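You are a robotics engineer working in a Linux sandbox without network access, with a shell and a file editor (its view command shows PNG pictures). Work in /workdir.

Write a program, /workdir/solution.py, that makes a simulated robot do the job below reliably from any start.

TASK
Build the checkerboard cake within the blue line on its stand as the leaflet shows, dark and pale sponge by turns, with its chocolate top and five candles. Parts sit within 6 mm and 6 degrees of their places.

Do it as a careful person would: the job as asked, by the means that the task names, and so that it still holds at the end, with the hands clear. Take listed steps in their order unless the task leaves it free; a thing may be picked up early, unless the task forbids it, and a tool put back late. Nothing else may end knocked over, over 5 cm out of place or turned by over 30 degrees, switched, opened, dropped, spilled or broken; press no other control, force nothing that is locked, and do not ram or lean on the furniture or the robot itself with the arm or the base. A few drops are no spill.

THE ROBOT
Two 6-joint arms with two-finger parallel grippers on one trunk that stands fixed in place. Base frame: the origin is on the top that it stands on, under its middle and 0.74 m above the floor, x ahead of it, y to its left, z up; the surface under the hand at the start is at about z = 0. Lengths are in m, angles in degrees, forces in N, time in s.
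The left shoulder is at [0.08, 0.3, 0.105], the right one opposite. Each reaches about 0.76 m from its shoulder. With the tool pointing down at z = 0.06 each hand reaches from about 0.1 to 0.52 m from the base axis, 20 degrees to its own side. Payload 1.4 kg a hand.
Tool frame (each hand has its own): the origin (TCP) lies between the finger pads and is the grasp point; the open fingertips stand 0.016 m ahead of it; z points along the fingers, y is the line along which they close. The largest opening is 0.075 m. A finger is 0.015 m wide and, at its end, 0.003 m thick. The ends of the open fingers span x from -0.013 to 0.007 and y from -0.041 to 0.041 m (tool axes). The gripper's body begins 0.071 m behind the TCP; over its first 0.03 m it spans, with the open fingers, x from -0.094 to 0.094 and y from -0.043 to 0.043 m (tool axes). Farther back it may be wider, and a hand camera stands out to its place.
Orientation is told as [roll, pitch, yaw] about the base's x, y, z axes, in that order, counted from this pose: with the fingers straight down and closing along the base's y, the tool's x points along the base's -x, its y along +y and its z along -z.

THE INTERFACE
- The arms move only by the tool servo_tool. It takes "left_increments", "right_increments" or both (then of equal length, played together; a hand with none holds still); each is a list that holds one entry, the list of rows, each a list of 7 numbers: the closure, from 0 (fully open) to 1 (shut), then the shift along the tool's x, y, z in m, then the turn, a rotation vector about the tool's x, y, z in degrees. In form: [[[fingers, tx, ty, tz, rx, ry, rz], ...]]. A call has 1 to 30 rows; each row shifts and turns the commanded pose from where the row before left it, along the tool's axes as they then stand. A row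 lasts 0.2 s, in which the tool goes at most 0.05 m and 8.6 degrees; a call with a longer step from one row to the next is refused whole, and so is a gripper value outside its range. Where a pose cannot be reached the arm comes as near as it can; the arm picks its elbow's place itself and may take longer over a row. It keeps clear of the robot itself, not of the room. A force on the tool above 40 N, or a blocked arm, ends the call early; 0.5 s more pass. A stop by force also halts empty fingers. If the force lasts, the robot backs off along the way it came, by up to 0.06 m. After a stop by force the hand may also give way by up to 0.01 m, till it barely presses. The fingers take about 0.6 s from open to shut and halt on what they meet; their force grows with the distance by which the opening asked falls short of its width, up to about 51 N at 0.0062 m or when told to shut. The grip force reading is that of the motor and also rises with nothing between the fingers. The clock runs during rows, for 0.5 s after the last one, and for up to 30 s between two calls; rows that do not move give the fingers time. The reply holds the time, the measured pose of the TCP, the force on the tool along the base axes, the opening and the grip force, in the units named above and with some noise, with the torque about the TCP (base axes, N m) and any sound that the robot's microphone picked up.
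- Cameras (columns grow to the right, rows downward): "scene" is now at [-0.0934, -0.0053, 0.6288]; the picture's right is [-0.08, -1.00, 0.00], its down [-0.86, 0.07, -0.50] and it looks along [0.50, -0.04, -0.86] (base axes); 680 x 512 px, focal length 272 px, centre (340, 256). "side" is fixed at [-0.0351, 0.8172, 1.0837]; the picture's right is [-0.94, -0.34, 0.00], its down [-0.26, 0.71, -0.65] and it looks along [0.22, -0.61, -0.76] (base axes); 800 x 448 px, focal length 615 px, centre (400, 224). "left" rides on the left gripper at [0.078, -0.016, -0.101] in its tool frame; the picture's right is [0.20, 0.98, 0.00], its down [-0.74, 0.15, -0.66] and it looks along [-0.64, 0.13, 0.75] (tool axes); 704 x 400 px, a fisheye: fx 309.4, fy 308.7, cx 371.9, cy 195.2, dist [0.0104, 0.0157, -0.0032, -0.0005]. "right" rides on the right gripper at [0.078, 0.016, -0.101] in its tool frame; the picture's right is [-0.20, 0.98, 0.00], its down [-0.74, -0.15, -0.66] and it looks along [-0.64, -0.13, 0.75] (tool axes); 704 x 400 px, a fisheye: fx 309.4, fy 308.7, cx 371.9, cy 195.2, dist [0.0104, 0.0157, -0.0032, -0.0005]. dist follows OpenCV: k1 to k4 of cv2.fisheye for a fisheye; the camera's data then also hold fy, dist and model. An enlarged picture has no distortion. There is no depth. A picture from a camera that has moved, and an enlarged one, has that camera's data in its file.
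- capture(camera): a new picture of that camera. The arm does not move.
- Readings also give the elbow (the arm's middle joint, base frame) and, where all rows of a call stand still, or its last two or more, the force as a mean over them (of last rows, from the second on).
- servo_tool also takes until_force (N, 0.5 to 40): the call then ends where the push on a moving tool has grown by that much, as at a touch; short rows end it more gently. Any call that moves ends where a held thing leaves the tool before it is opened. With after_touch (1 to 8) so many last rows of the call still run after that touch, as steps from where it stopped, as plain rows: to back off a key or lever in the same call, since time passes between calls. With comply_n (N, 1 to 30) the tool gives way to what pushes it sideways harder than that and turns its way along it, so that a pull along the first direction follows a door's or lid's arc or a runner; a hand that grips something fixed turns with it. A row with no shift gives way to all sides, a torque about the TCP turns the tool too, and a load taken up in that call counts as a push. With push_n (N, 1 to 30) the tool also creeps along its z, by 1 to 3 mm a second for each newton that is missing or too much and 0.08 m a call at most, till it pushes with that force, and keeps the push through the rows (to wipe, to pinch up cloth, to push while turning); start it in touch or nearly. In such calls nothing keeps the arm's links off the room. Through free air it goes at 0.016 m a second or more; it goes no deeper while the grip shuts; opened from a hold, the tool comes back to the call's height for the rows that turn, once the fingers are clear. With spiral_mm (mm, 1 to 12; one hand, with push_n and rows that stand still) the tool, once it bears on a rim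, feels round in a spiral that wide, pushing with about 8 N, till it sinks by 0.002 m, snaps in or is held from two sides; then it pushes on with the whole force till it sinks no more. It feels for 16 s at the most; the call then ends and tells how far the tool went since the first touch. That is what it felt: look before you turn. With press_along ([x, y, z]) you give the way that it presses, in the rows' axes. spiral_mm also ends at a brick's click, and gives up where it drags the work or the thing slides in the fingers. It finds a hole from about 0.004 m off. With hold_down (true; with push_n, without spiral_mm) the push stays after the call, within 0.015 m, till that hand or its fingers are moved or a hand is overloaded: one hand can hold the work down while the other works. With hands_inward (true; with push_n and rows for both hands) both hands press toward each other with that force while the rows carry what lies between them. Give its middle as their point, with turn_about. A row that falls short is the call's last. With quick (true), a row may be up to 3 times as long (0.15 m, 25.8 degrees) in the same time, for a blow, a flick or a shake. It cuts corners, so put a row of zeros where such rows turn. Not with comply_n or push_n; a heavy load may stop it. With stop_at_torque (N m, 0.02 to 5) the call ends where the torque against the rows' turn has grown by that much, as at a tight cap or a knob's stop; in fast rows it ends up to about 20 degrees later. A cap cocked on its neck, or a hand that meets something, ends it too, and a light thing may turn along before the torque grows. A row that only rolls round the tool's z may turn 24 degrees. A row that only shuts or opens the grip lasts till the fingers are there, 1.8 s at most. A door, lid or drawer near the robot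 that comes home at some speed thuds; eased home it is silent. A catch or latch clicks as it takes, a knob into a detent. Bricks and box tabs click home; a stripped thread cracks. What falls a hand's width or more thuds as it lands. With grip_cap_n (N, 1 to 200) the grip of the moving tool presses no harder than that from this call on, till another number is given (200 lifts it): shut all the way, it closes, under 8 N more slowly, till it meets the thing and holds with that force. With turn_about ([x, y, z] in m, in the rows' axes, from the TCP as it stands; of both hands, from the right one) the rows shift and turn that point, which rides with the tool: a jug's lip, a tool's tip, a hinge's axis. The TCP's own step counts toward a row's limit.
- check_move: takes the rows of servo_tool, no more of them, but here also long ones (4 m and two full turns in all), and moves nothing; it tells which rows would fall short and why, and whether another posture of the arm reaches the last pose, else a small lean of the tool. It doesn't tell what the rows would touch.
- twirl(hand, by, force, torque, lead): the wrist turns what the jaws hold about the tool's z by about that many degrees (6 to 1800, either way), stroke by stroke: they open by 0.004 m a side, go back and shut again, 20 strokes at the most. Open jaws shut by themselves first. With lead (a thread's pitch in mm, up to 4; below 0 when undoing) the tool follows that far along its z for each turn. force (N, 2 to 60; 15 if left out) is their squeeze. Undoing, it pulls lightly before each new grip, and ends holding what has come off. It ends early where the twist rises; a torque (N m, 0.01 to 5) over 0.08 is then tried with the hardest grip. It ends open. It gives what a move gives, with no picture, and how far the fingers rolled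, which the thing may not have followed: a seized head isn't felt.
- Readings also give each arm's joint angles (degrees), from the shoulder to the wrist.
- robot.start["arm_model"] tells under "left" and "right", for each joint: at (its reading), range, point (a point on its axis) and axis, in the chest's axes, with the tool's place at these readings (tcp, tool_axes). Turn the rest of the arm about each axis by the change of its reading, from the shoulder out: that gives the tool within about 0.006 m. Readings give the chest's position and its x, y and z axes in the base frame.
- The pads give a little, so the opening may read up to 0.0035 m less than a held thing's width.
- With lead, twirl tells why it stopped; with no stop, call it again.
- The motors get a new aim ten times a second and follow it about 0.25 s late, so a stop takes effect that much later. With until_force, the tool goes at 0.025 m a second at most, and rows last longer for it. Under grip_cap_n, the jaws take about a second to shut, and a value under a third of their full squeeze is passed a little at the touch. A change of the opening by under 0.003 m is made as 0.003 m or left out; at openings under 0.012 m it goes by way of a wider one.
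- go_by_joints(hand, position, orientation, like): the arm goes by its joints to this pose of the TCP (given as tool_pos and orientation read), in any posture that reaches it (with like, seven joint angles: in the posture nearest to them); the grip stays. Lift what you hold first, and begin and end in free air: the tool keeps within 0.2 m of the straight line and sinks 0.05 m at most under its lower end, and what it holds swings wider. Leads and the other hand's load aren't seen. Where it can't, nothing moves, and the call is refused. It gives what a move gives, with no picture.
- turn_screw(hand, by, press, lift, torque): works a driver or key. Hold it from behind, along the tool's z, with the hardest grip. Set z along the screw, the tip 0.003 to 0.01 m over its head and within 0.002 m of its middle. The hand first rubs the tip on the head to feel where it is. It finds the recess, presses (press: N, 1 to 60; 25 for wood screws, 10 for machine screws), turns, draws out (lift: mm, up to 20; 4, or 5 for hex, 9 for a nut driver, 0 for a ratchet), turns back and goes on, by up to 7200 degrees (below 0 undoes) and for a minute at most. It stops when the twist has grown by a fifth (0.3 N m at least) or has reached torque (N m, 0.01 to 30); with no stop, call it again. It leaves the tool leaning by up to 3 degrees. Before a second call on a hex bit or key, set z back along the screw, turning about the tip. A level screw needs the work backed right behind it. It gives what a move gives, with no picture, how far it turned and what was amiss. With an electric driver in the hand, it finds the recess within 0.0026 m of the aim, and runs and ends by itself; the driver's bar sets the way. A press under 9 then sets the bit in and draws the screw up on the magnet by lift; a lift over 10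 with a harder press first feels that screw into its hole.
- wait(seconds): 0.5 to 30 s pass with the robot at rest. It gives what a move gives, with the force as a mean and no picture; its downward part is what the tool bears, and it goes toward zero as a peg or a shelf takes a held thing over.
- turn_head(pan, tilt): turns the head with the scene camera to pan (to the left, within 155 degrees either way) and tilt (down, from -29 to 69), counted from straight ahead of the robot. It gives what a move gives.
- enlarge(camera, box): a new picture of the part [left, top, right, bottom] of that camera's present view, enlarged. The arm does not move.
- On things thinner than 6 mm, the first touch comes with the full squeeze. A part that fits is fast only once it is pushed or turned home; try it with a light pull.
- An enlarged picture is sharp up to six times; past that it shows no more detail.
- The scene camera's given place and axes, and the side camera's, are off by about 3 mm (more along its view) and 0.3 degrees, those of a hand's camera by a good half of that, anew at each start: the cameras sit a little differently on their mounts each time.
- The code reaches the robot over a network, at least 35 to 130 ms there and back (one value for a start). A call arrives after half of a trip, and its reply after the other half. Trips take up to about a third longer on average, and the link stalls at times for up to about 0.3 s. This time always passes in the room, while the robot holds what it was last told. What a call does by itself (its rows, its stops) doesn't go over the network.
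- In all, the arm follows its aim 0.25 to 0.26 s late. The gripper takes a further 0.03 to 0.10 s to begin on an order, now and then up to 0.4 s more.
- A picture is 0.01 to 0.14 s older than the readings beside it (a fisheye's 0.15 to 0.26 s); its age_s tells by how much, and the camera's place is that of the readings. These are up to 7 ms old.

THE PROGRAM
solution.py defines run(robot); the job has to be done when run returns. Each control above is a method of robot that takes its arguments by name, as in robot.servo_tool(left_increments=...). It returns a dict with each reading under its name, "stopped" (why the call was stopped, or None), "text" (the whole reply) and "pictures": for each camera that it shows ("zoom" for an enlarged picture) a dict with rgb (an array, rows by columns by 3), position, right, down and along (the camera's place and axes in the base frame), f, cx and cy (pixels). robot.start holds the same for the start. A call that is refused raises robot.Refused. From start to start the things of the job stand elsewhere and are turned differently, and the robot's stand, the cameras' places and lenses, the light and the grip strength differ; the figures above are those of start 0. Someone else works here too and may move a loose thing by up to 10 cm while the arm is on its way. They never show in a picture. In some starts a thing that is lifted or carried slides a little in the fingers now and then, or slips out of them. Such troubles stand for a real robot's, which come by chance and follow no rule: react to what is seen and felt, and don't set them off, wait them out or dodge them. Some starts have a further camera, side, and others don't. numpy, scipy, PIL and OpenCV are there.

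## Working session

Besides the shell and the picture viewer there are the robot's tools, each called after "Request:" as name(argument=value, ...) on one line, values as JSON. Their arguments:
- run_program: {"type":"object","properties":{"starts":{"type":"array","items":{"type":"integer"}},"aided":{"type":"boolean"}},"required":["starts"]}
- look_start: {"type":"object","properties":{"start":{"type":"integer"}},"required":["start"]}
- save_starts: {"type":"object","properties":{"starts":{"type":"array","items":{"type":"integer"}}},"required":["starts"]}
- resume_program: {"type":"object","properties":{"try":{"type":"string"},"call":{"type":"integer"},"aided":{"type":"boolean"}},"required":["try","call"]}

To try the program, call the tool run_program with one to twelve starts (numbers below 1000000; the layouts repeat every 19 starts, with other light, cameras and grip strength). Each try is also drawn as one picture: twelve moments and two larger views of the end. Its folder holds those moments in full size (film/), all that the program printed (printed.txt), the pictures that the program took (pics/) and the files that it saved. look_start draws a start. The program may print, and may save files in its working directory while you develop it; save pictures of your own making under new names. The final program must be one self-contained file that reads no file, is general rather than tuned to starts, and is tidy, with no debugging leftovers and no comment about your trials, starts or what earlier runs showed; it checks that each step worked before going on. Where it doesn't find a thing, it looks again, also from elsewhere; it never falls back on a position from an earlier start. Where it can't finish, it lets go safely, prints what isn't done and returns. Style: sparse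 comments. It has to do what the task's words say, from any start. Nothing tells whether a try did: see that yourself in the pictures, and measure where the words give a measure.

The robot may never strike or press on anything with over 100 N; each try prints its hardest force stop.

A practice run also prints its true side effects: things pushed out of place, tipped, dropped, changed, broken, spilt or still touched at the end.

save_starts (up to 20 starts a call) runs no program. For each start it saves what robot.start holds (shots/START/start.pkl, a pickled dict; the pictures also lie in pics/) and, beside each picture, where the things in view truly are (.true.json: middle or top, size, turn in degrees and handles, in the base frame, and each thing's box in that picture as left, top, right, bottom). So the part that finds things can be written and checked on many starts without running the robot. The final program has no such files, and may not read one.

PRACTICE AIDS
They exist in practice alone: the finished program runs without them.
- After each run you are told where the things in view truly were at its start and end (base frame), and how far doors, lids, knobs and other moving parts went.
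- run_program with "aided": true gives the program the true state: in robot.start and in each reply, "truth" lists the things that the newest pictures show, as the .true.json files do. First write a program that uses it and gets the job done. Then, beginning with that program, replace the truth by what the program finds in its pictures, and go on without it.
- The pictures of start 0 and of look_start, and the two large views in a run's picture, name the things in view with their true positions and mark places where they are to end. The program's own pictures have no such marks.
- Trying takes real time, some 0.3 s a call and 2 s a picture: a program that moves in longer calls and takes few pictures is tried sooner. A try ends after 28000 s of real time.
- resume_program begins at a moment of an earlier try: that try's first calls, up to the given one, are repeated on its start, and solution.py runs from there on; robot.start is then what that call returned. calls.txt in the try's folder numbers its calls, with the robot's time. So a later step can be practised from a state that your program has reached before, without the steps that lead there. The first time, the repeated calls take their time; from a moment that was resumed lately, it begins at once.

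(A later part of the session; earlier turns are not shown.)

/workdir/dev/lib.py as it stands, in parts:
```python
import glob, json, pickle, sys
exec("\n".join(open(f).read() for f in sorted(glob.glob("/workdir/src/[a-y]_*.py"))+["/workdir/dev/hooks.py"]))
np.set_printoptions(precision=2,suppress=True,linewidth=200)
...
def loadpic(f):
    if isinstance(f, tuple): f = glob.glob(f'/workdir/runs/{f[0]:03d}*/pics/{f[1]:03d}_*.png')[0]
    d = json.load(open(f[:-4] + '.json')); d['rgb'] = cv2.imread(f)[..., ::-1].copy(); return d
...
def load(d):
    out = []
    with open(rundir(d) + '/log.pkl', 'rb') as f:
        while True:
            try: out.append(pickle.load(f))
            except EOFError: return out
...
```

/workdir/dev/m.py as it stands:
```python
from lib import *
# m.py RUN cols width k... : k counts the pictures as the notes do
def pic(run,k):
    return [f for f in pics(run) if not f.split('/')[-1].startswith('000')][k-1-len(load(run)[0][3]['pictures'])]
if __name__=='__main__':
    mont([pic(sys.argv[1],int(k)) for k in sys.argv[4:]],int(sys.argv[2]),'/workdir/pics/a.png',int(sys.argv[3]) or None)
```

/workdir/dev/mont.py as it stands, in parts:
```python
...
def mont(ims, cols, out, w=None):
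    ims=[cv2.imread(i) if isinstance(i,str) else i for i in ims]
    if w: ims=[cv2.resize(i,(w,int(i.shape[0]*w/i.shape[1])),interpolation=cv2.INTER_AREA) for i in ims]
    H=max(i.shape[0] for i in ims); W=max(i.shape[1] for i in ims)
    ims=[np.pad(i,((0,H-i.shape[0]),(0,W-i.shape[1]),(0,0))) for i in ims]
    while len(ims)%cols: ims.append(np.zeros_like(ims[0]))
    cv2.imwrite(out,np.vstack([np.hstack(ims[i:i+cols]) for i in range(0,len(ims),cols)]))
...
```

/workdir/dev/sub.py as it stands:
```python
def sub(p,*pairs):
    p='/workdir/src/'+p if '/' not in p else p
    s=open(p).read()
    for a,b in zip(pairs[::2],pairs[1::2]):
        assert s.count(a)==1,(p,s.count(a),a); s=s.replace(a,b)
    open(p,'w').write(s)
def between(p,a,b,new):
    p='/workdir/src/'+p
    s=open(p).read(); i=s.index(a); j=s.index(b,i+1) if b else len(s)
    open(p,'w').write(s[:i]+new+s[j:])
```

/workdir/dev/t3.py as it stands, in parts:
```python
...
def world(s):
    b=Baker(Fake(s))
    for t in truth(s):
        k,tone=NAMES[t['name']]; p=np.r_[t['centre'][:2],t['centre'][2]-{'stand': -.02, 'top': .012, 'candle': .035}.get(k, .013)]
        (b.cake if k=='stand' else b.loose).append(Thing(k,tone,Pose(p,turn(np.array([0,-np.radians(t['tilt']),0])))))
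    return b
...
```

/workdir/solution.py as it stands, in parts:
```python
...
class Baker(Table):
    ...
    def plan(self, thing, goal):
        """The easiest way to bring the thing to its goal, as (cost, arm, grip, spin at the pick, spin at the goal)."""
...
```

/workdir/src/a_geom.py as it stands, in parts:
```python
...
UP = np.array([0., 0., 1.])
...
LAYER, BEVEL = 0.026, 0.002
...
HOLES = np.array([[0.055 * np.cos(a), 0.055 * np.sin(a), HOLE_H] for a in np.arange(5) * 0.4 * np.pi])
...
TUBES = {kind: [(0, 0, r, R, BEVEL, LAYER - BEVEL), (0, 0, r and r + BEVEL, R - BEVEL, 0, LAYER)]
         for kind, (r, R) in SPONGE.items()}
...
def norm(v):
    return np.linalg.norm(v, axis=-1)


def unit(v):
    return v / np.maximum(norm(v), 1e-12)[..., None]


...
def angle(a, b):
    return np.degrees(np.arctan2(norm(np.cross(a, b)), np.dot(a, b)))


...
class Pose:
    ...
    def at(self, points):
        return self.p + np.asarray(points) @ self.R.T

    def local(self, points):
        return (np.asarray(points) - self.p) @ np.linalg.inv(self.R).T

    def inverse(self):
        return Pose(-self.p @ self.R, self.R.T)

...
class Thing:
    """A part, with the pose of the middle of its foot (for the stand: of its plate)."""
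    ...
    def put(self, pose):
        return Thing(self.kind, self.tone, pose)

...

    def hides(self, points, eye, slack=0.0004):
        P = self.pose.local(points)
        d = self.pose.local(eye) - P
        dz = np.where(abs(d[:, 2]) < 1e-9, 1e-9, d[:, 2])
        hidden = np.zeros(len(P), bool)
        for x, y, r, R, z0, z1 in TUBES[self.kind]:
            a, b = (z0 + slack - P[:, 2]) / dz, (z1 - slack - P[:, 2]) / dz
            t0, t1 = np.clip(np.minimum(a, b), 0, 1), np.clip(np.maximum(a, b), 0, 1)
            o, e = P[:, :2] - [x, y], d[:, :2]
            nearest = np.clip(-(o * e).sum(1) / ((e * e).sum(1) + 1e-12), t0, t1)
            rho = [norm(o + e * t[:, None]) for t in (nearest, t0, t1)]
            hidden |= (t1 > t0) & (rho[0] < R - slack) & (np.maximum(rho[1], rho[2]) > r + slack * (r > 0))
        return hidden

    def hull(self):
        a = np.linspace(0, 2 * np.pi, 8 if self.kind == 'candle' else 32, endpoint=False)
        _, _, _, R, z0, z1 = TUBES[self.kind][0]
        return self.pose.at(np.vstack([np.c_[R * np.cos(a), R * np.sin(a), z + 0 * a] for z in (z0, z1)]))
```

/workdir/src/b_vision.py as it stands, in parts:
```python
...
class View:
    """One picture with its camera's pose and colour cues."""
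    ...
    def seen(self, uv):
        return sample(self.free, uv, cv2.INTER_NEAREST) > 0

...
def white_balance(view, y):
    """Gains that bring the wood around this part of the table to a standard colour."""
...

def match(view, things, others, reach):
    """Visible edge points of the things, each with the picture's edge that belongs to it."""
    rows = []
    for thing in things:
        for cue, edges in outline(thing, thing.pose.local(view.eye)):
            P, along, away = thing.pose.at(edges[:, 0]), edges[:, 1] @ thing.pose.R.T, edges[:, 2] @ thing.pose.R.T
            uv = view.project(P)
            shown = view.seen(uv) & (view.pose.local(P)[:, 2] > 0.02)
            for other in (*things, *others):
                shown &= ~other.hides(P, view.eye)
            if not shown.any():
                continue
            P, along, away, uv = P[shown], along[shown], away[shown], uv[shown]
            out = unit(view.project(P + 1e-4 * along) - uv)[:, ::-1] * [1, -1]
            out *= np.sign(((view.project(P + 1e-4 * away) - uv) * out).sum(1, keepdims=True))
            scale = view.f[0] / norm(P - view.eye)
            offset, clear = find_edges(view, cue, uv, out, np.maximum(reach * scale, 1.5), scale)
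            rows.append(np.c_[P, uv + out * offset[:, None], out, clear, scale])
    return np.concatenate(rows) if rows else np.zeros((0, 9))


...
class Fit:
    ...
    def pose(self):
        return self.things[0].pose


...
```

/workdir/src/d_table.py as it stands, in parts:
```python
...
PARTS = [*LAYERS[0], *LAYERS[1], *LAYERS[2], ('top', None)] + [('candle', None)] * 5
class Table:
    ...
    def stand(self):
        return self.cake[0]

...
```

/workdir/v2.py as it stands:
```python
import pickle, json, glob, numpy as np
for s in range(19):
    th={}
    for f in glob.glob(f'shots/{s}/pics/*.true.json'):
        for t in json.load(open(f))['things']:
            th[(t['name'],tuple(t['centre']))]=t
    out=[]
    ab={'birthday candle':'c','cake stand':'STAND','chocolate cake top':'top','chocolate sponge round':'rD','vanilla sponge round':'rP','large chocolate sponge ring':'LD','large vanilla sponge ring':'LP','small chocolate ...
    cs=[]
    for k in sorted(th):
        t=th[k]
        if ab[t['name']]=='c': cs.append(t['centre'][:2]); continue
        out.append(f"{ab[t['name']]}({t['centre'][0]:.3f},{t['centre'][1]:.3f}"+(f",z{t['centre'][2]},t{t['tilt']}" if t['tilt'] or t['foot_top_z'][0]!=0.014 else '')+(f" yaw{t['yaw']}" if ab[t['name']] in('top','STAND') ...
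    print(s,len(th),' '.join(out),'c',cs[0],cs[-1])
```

View /workdir/pics/a.png

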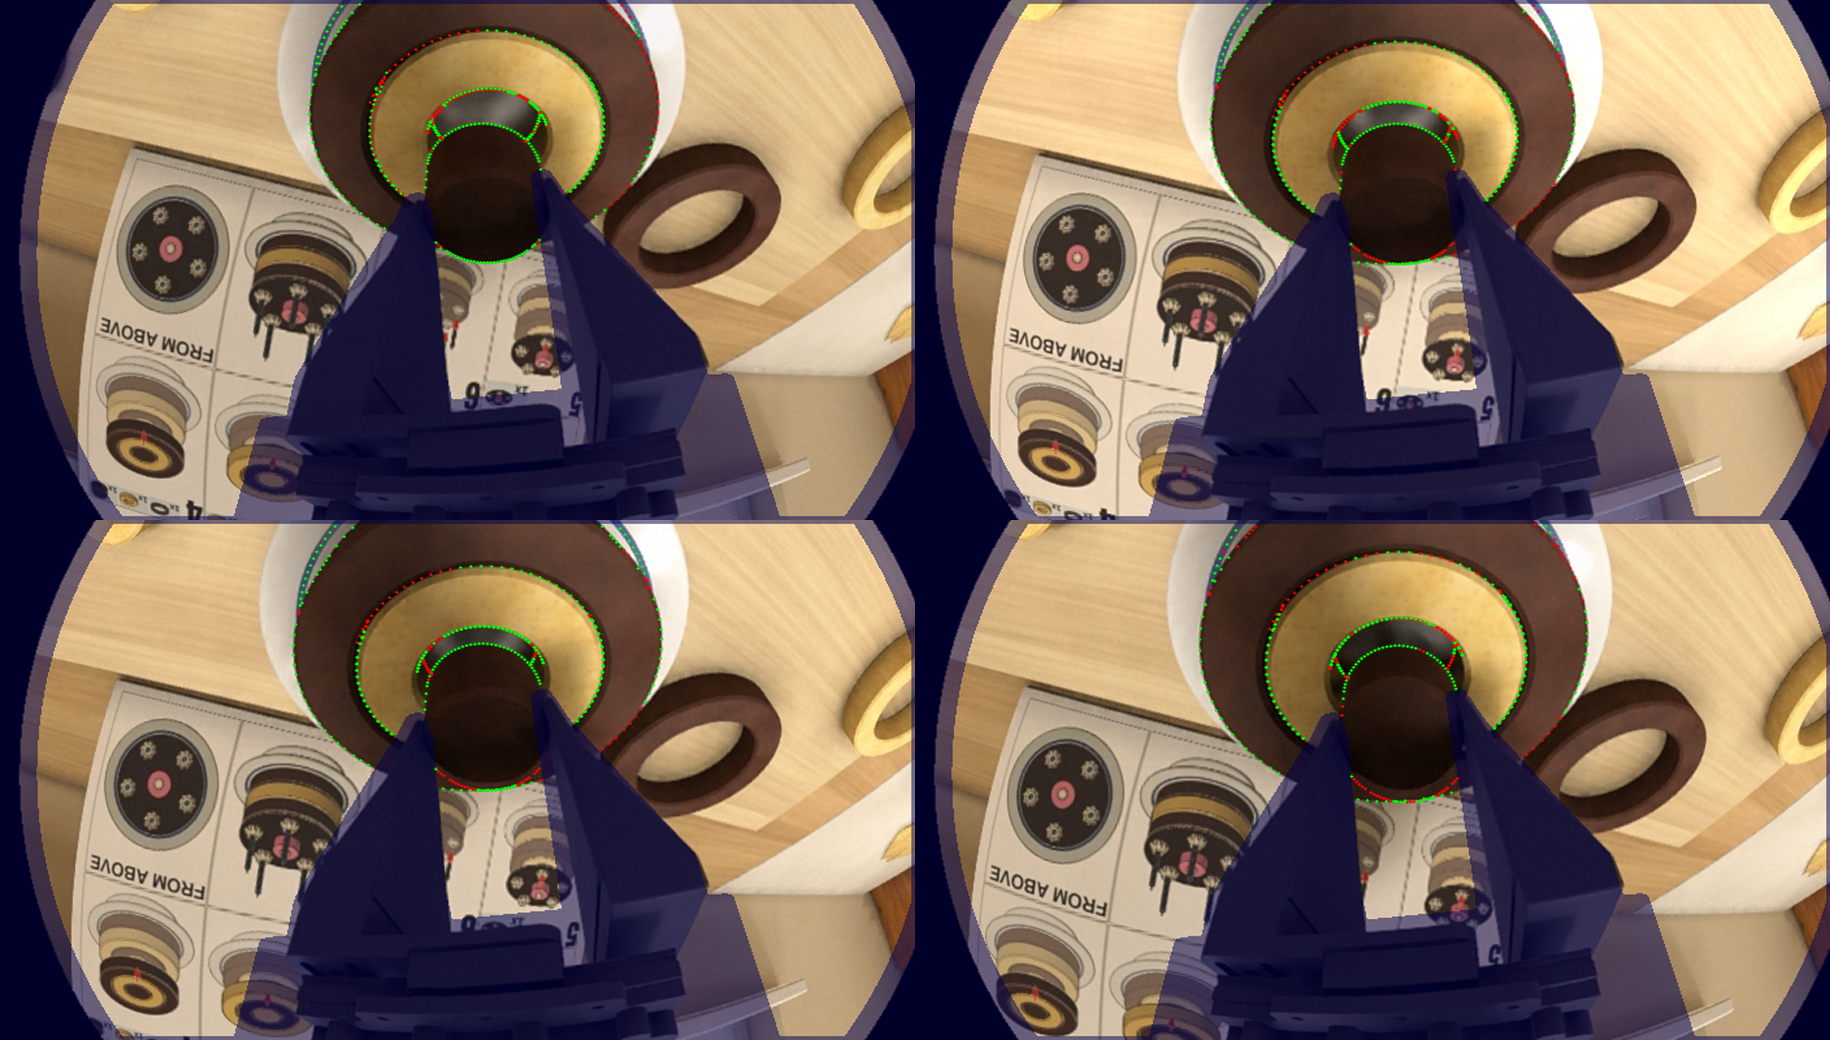

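```bash
cd /workdir/dev && sed -n 1,19p ../runs/012_start0/notes.txt | cut -c1-130 | grep -i "pale small"; cat > /tmp/e1.py <<'EOF'
import sys; sys.path.insert(0,'/workdir/dev')
from sub import *
between('a_geom.py','    def hides(','    def hull(','''    def entry(self, eye, points, slack=0.0004):
        """Where the line from the eye through each point enters the thing: 1 is at the point, infinity is never."""
        o = self.pose.local(eye)
        dx, dy, dz = (self.pose.local(points) - o).T[..., None] + 1e-9
        x, y, r, R, z0, z1 = np.array(TUBES[self.kind]).T
        a, b = (z0 + slack - o[2]) / dz, (z1 - slack - o[2]) / dz
        flat = dx ** 2 + dy ** 2
        middle = ((x - o[0]) * dx + (y - o[1]) * dy) / flat
        miss = (o[0] + middle * dx - x) ** 2 + (o[1] + middle * dy - y) ** 2
        inner, outer = (np.sqrt(np.maximum(radius ** 2 - miss, 0) / flat) for radius in (r + slack * (r > 0), R - slack))
        start, end = np.maximum(np.minimum(a, b), middle - outer), np.minimum(np.maximum(a, b), middle + outer)
        start = np.where(abs(start - middle) < inner, middle + inner, start)
        return np.where((start < end) & (end > 0), start, np.inf).min(1)

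''')
sub('a_geom.py','''        return Pose(-self.p @ self.R, self.R.T)''','''        return Pose(self.local(0 * UP), np.linalg.inv(self.R))''')
sub('b_vision.py','''            shown = view.seen(uv) & (view.pose.local(P)[:, 2] > 0.02)
            for other in (*things, *others):
                shown &= ~other.hides(P, view.eye)
''','''            shown = view.seen(uv) & (view.pose.local(P)[:, 2] > 0.02)
            for other in scene:
                shown &= other.entry(view.eye, P) >= 1
            if cue == thing.tone:
                step = unit(np.cross(along, P - view.eye))
                step *= 0.0015 * np.sign((step * away).sum(1, keepdims=True))
                shown &= ~backed(view.eye, P + step, scene, cue)
                shown &= ~backed(view.eye, P - step, [other for other in scene if other is not thing], cue)
''','''    rows = []
    for thing in things:
        for cue, edges in outline''','''    rows, scene = [], [*things, *others]
    for thing in things:
        for cue, edges in outline''','''def match(view''','''def backed(eye, points, things, tone):
    """Whether the first thing that is seen in the direction of each point has this tone."""
    depths = [np.full(len(points), 1e9)] + [thing.entry(eye, points) for thing in things]
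    return np.array([False] + [thing.tone == tone for thing in things])[np.argmin(depths, 0)]


def match(view''')
EOF
python3 /tmp/e1.py; python3 replay.py 012_start0 2 1.3 53 54 55 58; cat > t8.py <<'EOF'
from m import *
ims=[]
for run,k in (('012_start0',43),('012_start0',44),('012_start0',30),('012_start0',33)):
    L=load(run); 
    p=loadpic(pic(run,k)); v=View(p); v.gain=white_balance(v,-.3)
    ims+= [v.rgb[...,::-1].copy(), cv2.cvtColor(np.uint8(255*v.cue('dark')),cv2.COLOR_GRAY2BGR)]
mont(ims,4,'../pics/b.png',450)
EOF
python3 t8.py
```

```text
c17 p10   pale small [288.5 130.7  14. ] 0.0 | true [292. 130.  27.] t0 miss [-3.5  0.7 -0. ]
c17 p10   pale small [ 239.4 -473.6   14. ] 0.0 | true [ 241. -476.   27.] t0 miss [-1.6  2.4  0. ]
53 dark round 1 q0.97 n62 [-0.04 -0.03 -0.04]
53 stand 3 q0.57 n123 [-1.03  1.33 -2.53]
53 pale small 1 q0.81 n79 [-0.2  -0.68  0.21]
54 dark round 1 q0.93 n41 [ 0.09 -0.04  0.01]
54 stand 3 q0.73 n157 [-0.05 -0.28  0.12]
54 pale small 1 q0.76 n68 [ 0.11 -0.21 -0.26]
55 dark round 1 q0.98 n43 [-0.07  0.1   0.03]
55 stand 3 q0.78 n165 [ 0.03 -0.56  0.33]
55 pale small 1 q0.83 n72 [ 0.12 -0.04 -0.19]
58 dark round 1 q0.95 n41 [0.32 0.68 0.01]
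58 stand 3 q0.70 n145 [ 0.1  -0.41  0.17]
58 pale small 1 q0.79 n79 [ 0.06 -0.01 -0.3 ]
```

View /workdir/pics/b.png

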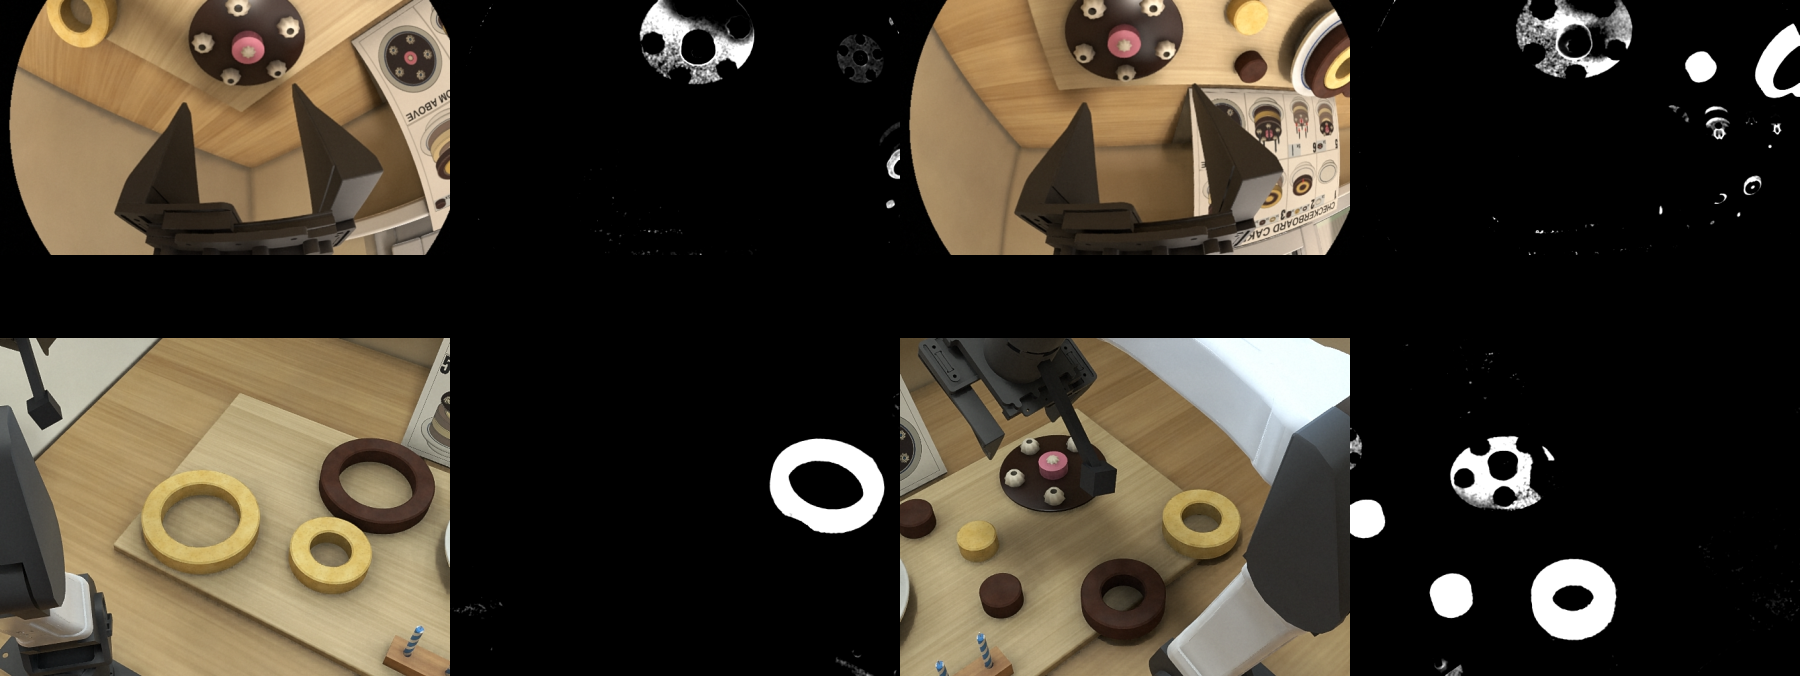

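```bash
cd /workdir/dev && cat t3.py; python3 ../v2.py | cut -c1-220 | head -24
```

```text
from lib import *
import time
def world(s):
    b=Baker(Fake(s))
    for t in truth(s):
        k,tone=NAMES[t['name']]; p=np.r_[t['centre'][:2],t['centre'][2]-{'stand': -.02, 'top': .012, 'candle': .035}.get(k, .013)]
        (b.cake if k=='stand' else b.loose).append(Thing(k,tone,Pose(p,turn(np.array([0,-np.radians(t['tilt']),0])))))
    return b
if __name__=='__main__':
  for s in map(int,sys.argv[1:]):
    b=world(s); out=[]; t0=time.time()
    for i in range(9):
        kind,tone=PARTS[i]
        g=b.goal()[0]; goal=g.shifted(0.015 * UP * (kind in ('small', 'round')))
        plans = [(b.plan(thing, goal), thing) for thing in b.loose if (thing.kind, thing.tone) == (kind, tone)]
        ok=[p for p in plans if p[0]]
        if ok:
            (cost, arm, grip, spin, end), thing = min(ok, key=lambda p: p[0][0]); arm.sightings=[1]
            out.append('%s%s c%.1f l%.0f'%(kind[0],arm.side[0].upper(),cost,angle(grip.axis,-UP)))
        else: thing=plans[0][1]; out.append(kind+' NONE')
        b.loose.remove(thing); b.cake.append(thing.put(g))
    print(s,'%.2f'%b.stand.pose.p[1],'; '.join(out),'%.0fs'%(time.time()-t0))Traceback (most recent call last):
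  File "/workdir/dev/../v2.py", line 14, in <module>
    print(s,len(th),' '.join(out),'c',cs[0],cs[-1])
                                      ~~^^^
IndexError: list index out of range
```

```bash
cd /workdir && python3 v2.py | cut -c1-260 | head -20; cd dev; cat > t9.py <<'EOF'
from t3 import *
for s in map(int,sys.argv[1:]):
    b=world(s); t0=time.time(); c=b.stand.pose.p
    for a in b.arms: a.sightings=[1]
    for i in range(9): b.cake.append(Thing(*PARTS[i],Pose(c+i//3*LAYER*UP)))
    top=[t for t in b.loose if t.kind=='top'][0]; b.loose=[t for t in b.loose if t.kind=='candle']+[top]
    g=Pose(c+3*LAYER*UP); p=b.plan(top,g); out=['top '+('NONE' if not p else '%s c%.1f l%.0f'%(p[1].side[0],p[0],angle(p[2].axis,-UP)))]
    b.loose.remove(top); b.cake.append(top.put(g))
    H=sorted(g.at(HOLES-[0,0,.014]),key=lambda h:-norm(h-b.arms[0].foot))
    for h in H:
        plans=[(b.plan(t,Pose(h)),t) for t in b.loose]; ok=[p for p in plans if p[0]]
        if ok:
            (cost, arm, grip, spin, end), thing = min(ok, key=lambda p: p[0][0]); out.append('%s c%.1f l%.0f y%.2f (%d)'%(arm.side[0].upper(),cost,angle(grip.axis,-UP),thing.pose.p[1],len(ok)))
        else: thing=b.loose[0]; out.append('NONE')
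        b.loose.remove(thing); b.cake.append(thing.put(Pose(h)))
    print(s,'%.2f'%c[1],'; '.join(out),'%.0fs'%(time.time()-t0))
EOF
python3 t9.py 0 3 7 & python3 t9.py 8 2 5; wait
```

```text
0 16 STAND(0.417,-0.070 yaw-90.0) top(0.442,-0.400 yaw-90.0) rD(0.312,-0.230) rD(0.479,-0.214) LD(0.452,0.125) LD(0.454,0.290) LP(0.290,0.290) SD(0.220,-0.331) SP(0.241,-0.476) SP(0.292,0.130) rP(0.397,-0.253) c [0.244, -0.17] [0.244, 0.01]
1 16 STAND(0.417,-0.070 yaw-90.0) top(0.442,-0.400 yaw-90.0) rD(0.312,-0.230) rD(0.464,-0.284) LD(0.452,0.125) LD(0.454,0.290) LP(0.290,0.290) SD(0.169,-0.298,z0.02,t9) SP(0.224,-0.469) SP(0.292,0.130) rP(0.386,-0.212) c [0.244, -0.17] [0.244, 0.01]
2 16 STAND(0.416,-0.230 yaw-90.0) top(0.440,-0.560 yaw-90.0) rD(0.310,-0.389) rD(0.480,-0.390) LD(0.451,-0.035) LD(0.454,0.130) LP(0.290,0.131) SD(0.221,-0.487) SP(0.214,-0.625) SP(0.291,-0.029) rP(0.395,-0.389) c [0.243, -0.329] [0.243, -0.149]
3 16 STAND(0.416,-0.058 yaw-90.0) top(0.441,-0.388 yaw-90.0) rD(0.311,-0.218) rD(0.484,-0.262) LD(0.451,0.137) LD(0.453,0.302) LP(0.289,0.302) SD(0.276,-0.323) SP(0.223,-0.454) SP(0.291,0.142) rP(0.373,-0.254) c [0.243, -0.158] [0.243, 0.022]
4 16 STAND(0.417,-0.070 yaw-90.0) top(0.442,-0.400 yaw-90.0) rD(0.312,-0.230) rD(0.489,-0.249) LD(0.452,0.125) LD(0.454,0.290) LP(0.290,0.290) SD(0.203,-0.331,z0.025,t16) SP(0.237,-0.458) SP(0.292,0.130) rP(0.409,-0.287) c [0.244, -0.17] [0.244, 0.01]
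5 16 STAND(0.417,-0.270 yaw-90.0) top(0.442,-0.600 yaw-90.0) rD(0.312,-0.430) rD(0.482,-0.430) LD(0.452,-0.075) LD(0.454,0.090) LP(0.290,0.090) SD(0.164,-0.530,z0.013,t0) SP(0.254,-0.676) SP(0.292,-0.070) rP(0.397,-0.430) c [0.244, -0.37] [0.244, -0.19]
6 16 STAND(0.417,-0.270 yaw-90.0) top(0.442,-0.600 yaw-90.0) rD(0.312,-0.430) rD(0.486,-0.462) LD(0.452,-0.075) LD(0.454,0.090) LP(0.290,0.090) SD(0.145,-0.498,z0.013,t0) SP(0.231,-0.669) SP(0.292,-0.070) rP(0.406,-0.485) c [0.244, -0.37] [0.244, -0.19]
7 16 STAND(0.417,-0.120 yaw-90.0) top(0.442,-0.450 yaw-90.0) rD(0.312,-0.280) rD(0.477,-0.306) LD(0.452,0.075) LD(0.454,0.240) LP(0.290,0.240) SD(0.190,-0.362,z0.022,t12) SP(0.190,-0.498,z0.023,t13) SP(0.292,0.080) rP(0.390,-0.287) c [0.244, -0.22] [0.244, -0.
8 16 STAND(0.415,-0.191 yaw-90.0) top(0.439,-0.521 yaw-90.0) rD(0.310,-0.351) rD(0.467,-0.329) LD(0.450,0.004) LD(0.452,0.169) LP(0.288,0.169) SD(0.166,-0.431,z0.02,t9) SP(0.190,-0.579,z0.023,t13) SP(0.290,0.009) rP(0.389,-0.380) c [0.242, -0.291] [0.242, -0.1
9 16 STAND(0.417,-0.120 yaw-90.0) top(0.442,-0.450 yaw-90.0) rD(0.312,-0.280) rD(0.485,-0.301) LD(0.452,0.075) LD(0.454,0.240) LP(0.290,0.240) SD(0.277,-0.385) SP(0.240,-0.515) SP(0.292,0.080) rP(0.386,-0.297) c [0.244, -0.22] [0.244, -0.04]
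10 16 STAND(0.417,-0.070 yaw-90.0) top(0.442,-0.400 yaw-90.0) rD(0.312,-0.230) rD(0.479,-0.252) LD(0.452,0.125) LD(0.454,0.290) LP(0.290,0.290) SD(0.201,-0.332,z0.025,t15) SP(0.277,-0.455) SP(0.292,0.130) rP(0.382,-0.230) c [0.244, -0.17] [0.244, 0.01]
11 16 STAND(0.417,-0.070 yaw-90.0) top(0.442,-0.400 yaw-90.0) rD(0.312,-0.230) rD(0.483,-0.259) LD(0.452,0.125) LD(0.454,0.290) LP(0.290,0.290) SD(0.217,-0.297) SP(0.176,-0.435,z0.021,t10) SP(0.292,0.130) rP(0.381,-0.214) c [0.244, -0.17] [0.244, 0.01]
12 16 STAND(0.417,-0.070 yaw-90.0) top(0.442,-0.400 yaw-90.0) rD(0.312,-0.230) rD(0.487,-0.277) LD(0.452,0.125) LD(0.454,0.290) LP(0.290,0.290) SD(0.206,-0.309,z0.026,t17) SP(0.191,-0.464,z0.023,t13) SP(0.292,0.130) rP(0.414,-0.208) c [0.244, -0.17] [0.244, 0.
13 16 STAND(0.412,-0.056 yaw-90.0) top(0.439,-0.386 yaw-90.0) rD(0.308,-0.217) rD(0.467,-0.214) LD(0.446,0.139) LD(0.447,0.304) LP(0.283,0.303) SD(0.183,-0.316,z0.022,t12) SP(0.275,-0.442) SP(0.286,0.143) rP(0.393,-0.216) c [0.239, -0.067] [0.24, -0.112]
14 16 STAND(0.417,-0.220 yaw-90.0) top(0.442,-0.550 yaw-90.0) rD(0.312,-0.380) rD(0.480,-0.404) LD(0.452,-0.025) LD(0.454,0.140) LP(0.290,0.140) SD(0.186,-0.610,z0.022,t12) SP(0.148,-0.456,z0.013,t0) SP(0.292,-0.020) rP(0.395,-0.420) c [0.244, -0.32] [0.244, -
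15 16 STAND(0.417,-0.270 yaw-90.0) top(0.442,-0.600 yaw-90.0) rD(0.312,-0.430) rD(0.481,-0.452) LD(0.452,-0.075) LD(0.454,0.090) LP(0.290,0.090) SD(0.150,-0.486,z0.013,t0) SP(0.247,-0.650) SP(0.292,-0.070) rP(0.397,-0.430) c [0.244, -0.37] [0.244, -0.19]
16 16 STAND(0.417,-0.270 yaw-90.0) top(0.442,-0.600 yaw-90.0) rD(0.312,-0.430) rD(0.472,-0.446) LD(0.452,-0.075) LD(0.454,0.090) LP(0.290,0.090) SD(0.151,-0.487,z0.013,t0) SP(0.244,-0.671) SP(0.292,-0.070) rP(0.378,-0.415) c [0.244, -0.37] [0.244, -0.19]
17 16 STAND(0.417,-0.270 yaw-90.0) top(0.442,-0.600 yaw-90.0) rD(0.312,-0.430) rD(0.482,-0.430) LD(0.452,-0.075) LD(0.454,0.090) LP(0.290,0.090) SD(0.173,-0.635,z0.021,t10) SP(0.146,-0.483,z0.013,t0) SP(0.292,-0.070) rP(0.394,-0.413) c [0.244, -0.37] [0.244, -
18 16 STAND(0.412,-0.051 yaw-89.0) top(0.440,-0.381 yaw-89.0) rD(0.309,-0.212) rD(0.497,-0.228) LD(0.445,0.144) LD(0.445,0.309) LP(0.281,0.307) SD(0.275,-0.318) SP(0.276,-0.438) SP(0.285,0.147) rP(0.407,-0.225) c [0.238, 0.027] [0.24, -0.108]
8 -0.19 top r c0.2 l16; R c1.3 l28 y-0.11 (5); R c1.3 l28 y-0.16 (4); R c0.8 l24 y-0.20 (3); R c0.9 l24 y-0.29 (2); R c0.9 l24 y-0.25 (1) 2s
2 -0.23 top r c0.3 l16; R c1.3 l28 y-0.15 (5); R c1.4 l28 y-0.19 (4); R c0.9 l24 y-0.33 (3); R c1.0 l24 y-0.28 (2); R c1.0 l24 y-0.24 (1) 2s
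5 -0.27 top r c0.5 l16; R c1.3 l28 y-0.19 (5); R c0.8 l24 y-0.23 (4); R c0.9 l24 y-0.37 (3); R c0.9 l24 y-0.33 (2); R c1.0 l24 y-0.28 (1) 2s
0 -0.07 top r c1.2 l24; R c2.2 l32 y0.01 (5); R c2.1 l32 y-0.17 (4); R c1.3 l28 y-0.08 (3); R c1.3 l28 y-0.12 (2); R c0.8 l24 y-0.04 (1) 2s
3 -0.06 top r c1.1 l24; R c3.0 l36 y0.02 (5); R c2.2 l32 y-0.16 (4); R c1.3 l28 y-0.11 (3); R c1.3 l28 y-0.02 (2); R c0.7 l24 y-0.07 (1) 2s
7 -0.12 top r c0.5 l20; R c2.0 l32 y-0.09 (5); R c1.3 l28 y-0.17 (4); R c1.3 l28 y-0.04 (3); R c0.8 l24 y-0.13 (2); R c0.8 l24 y-0.22 (1) 2s
```

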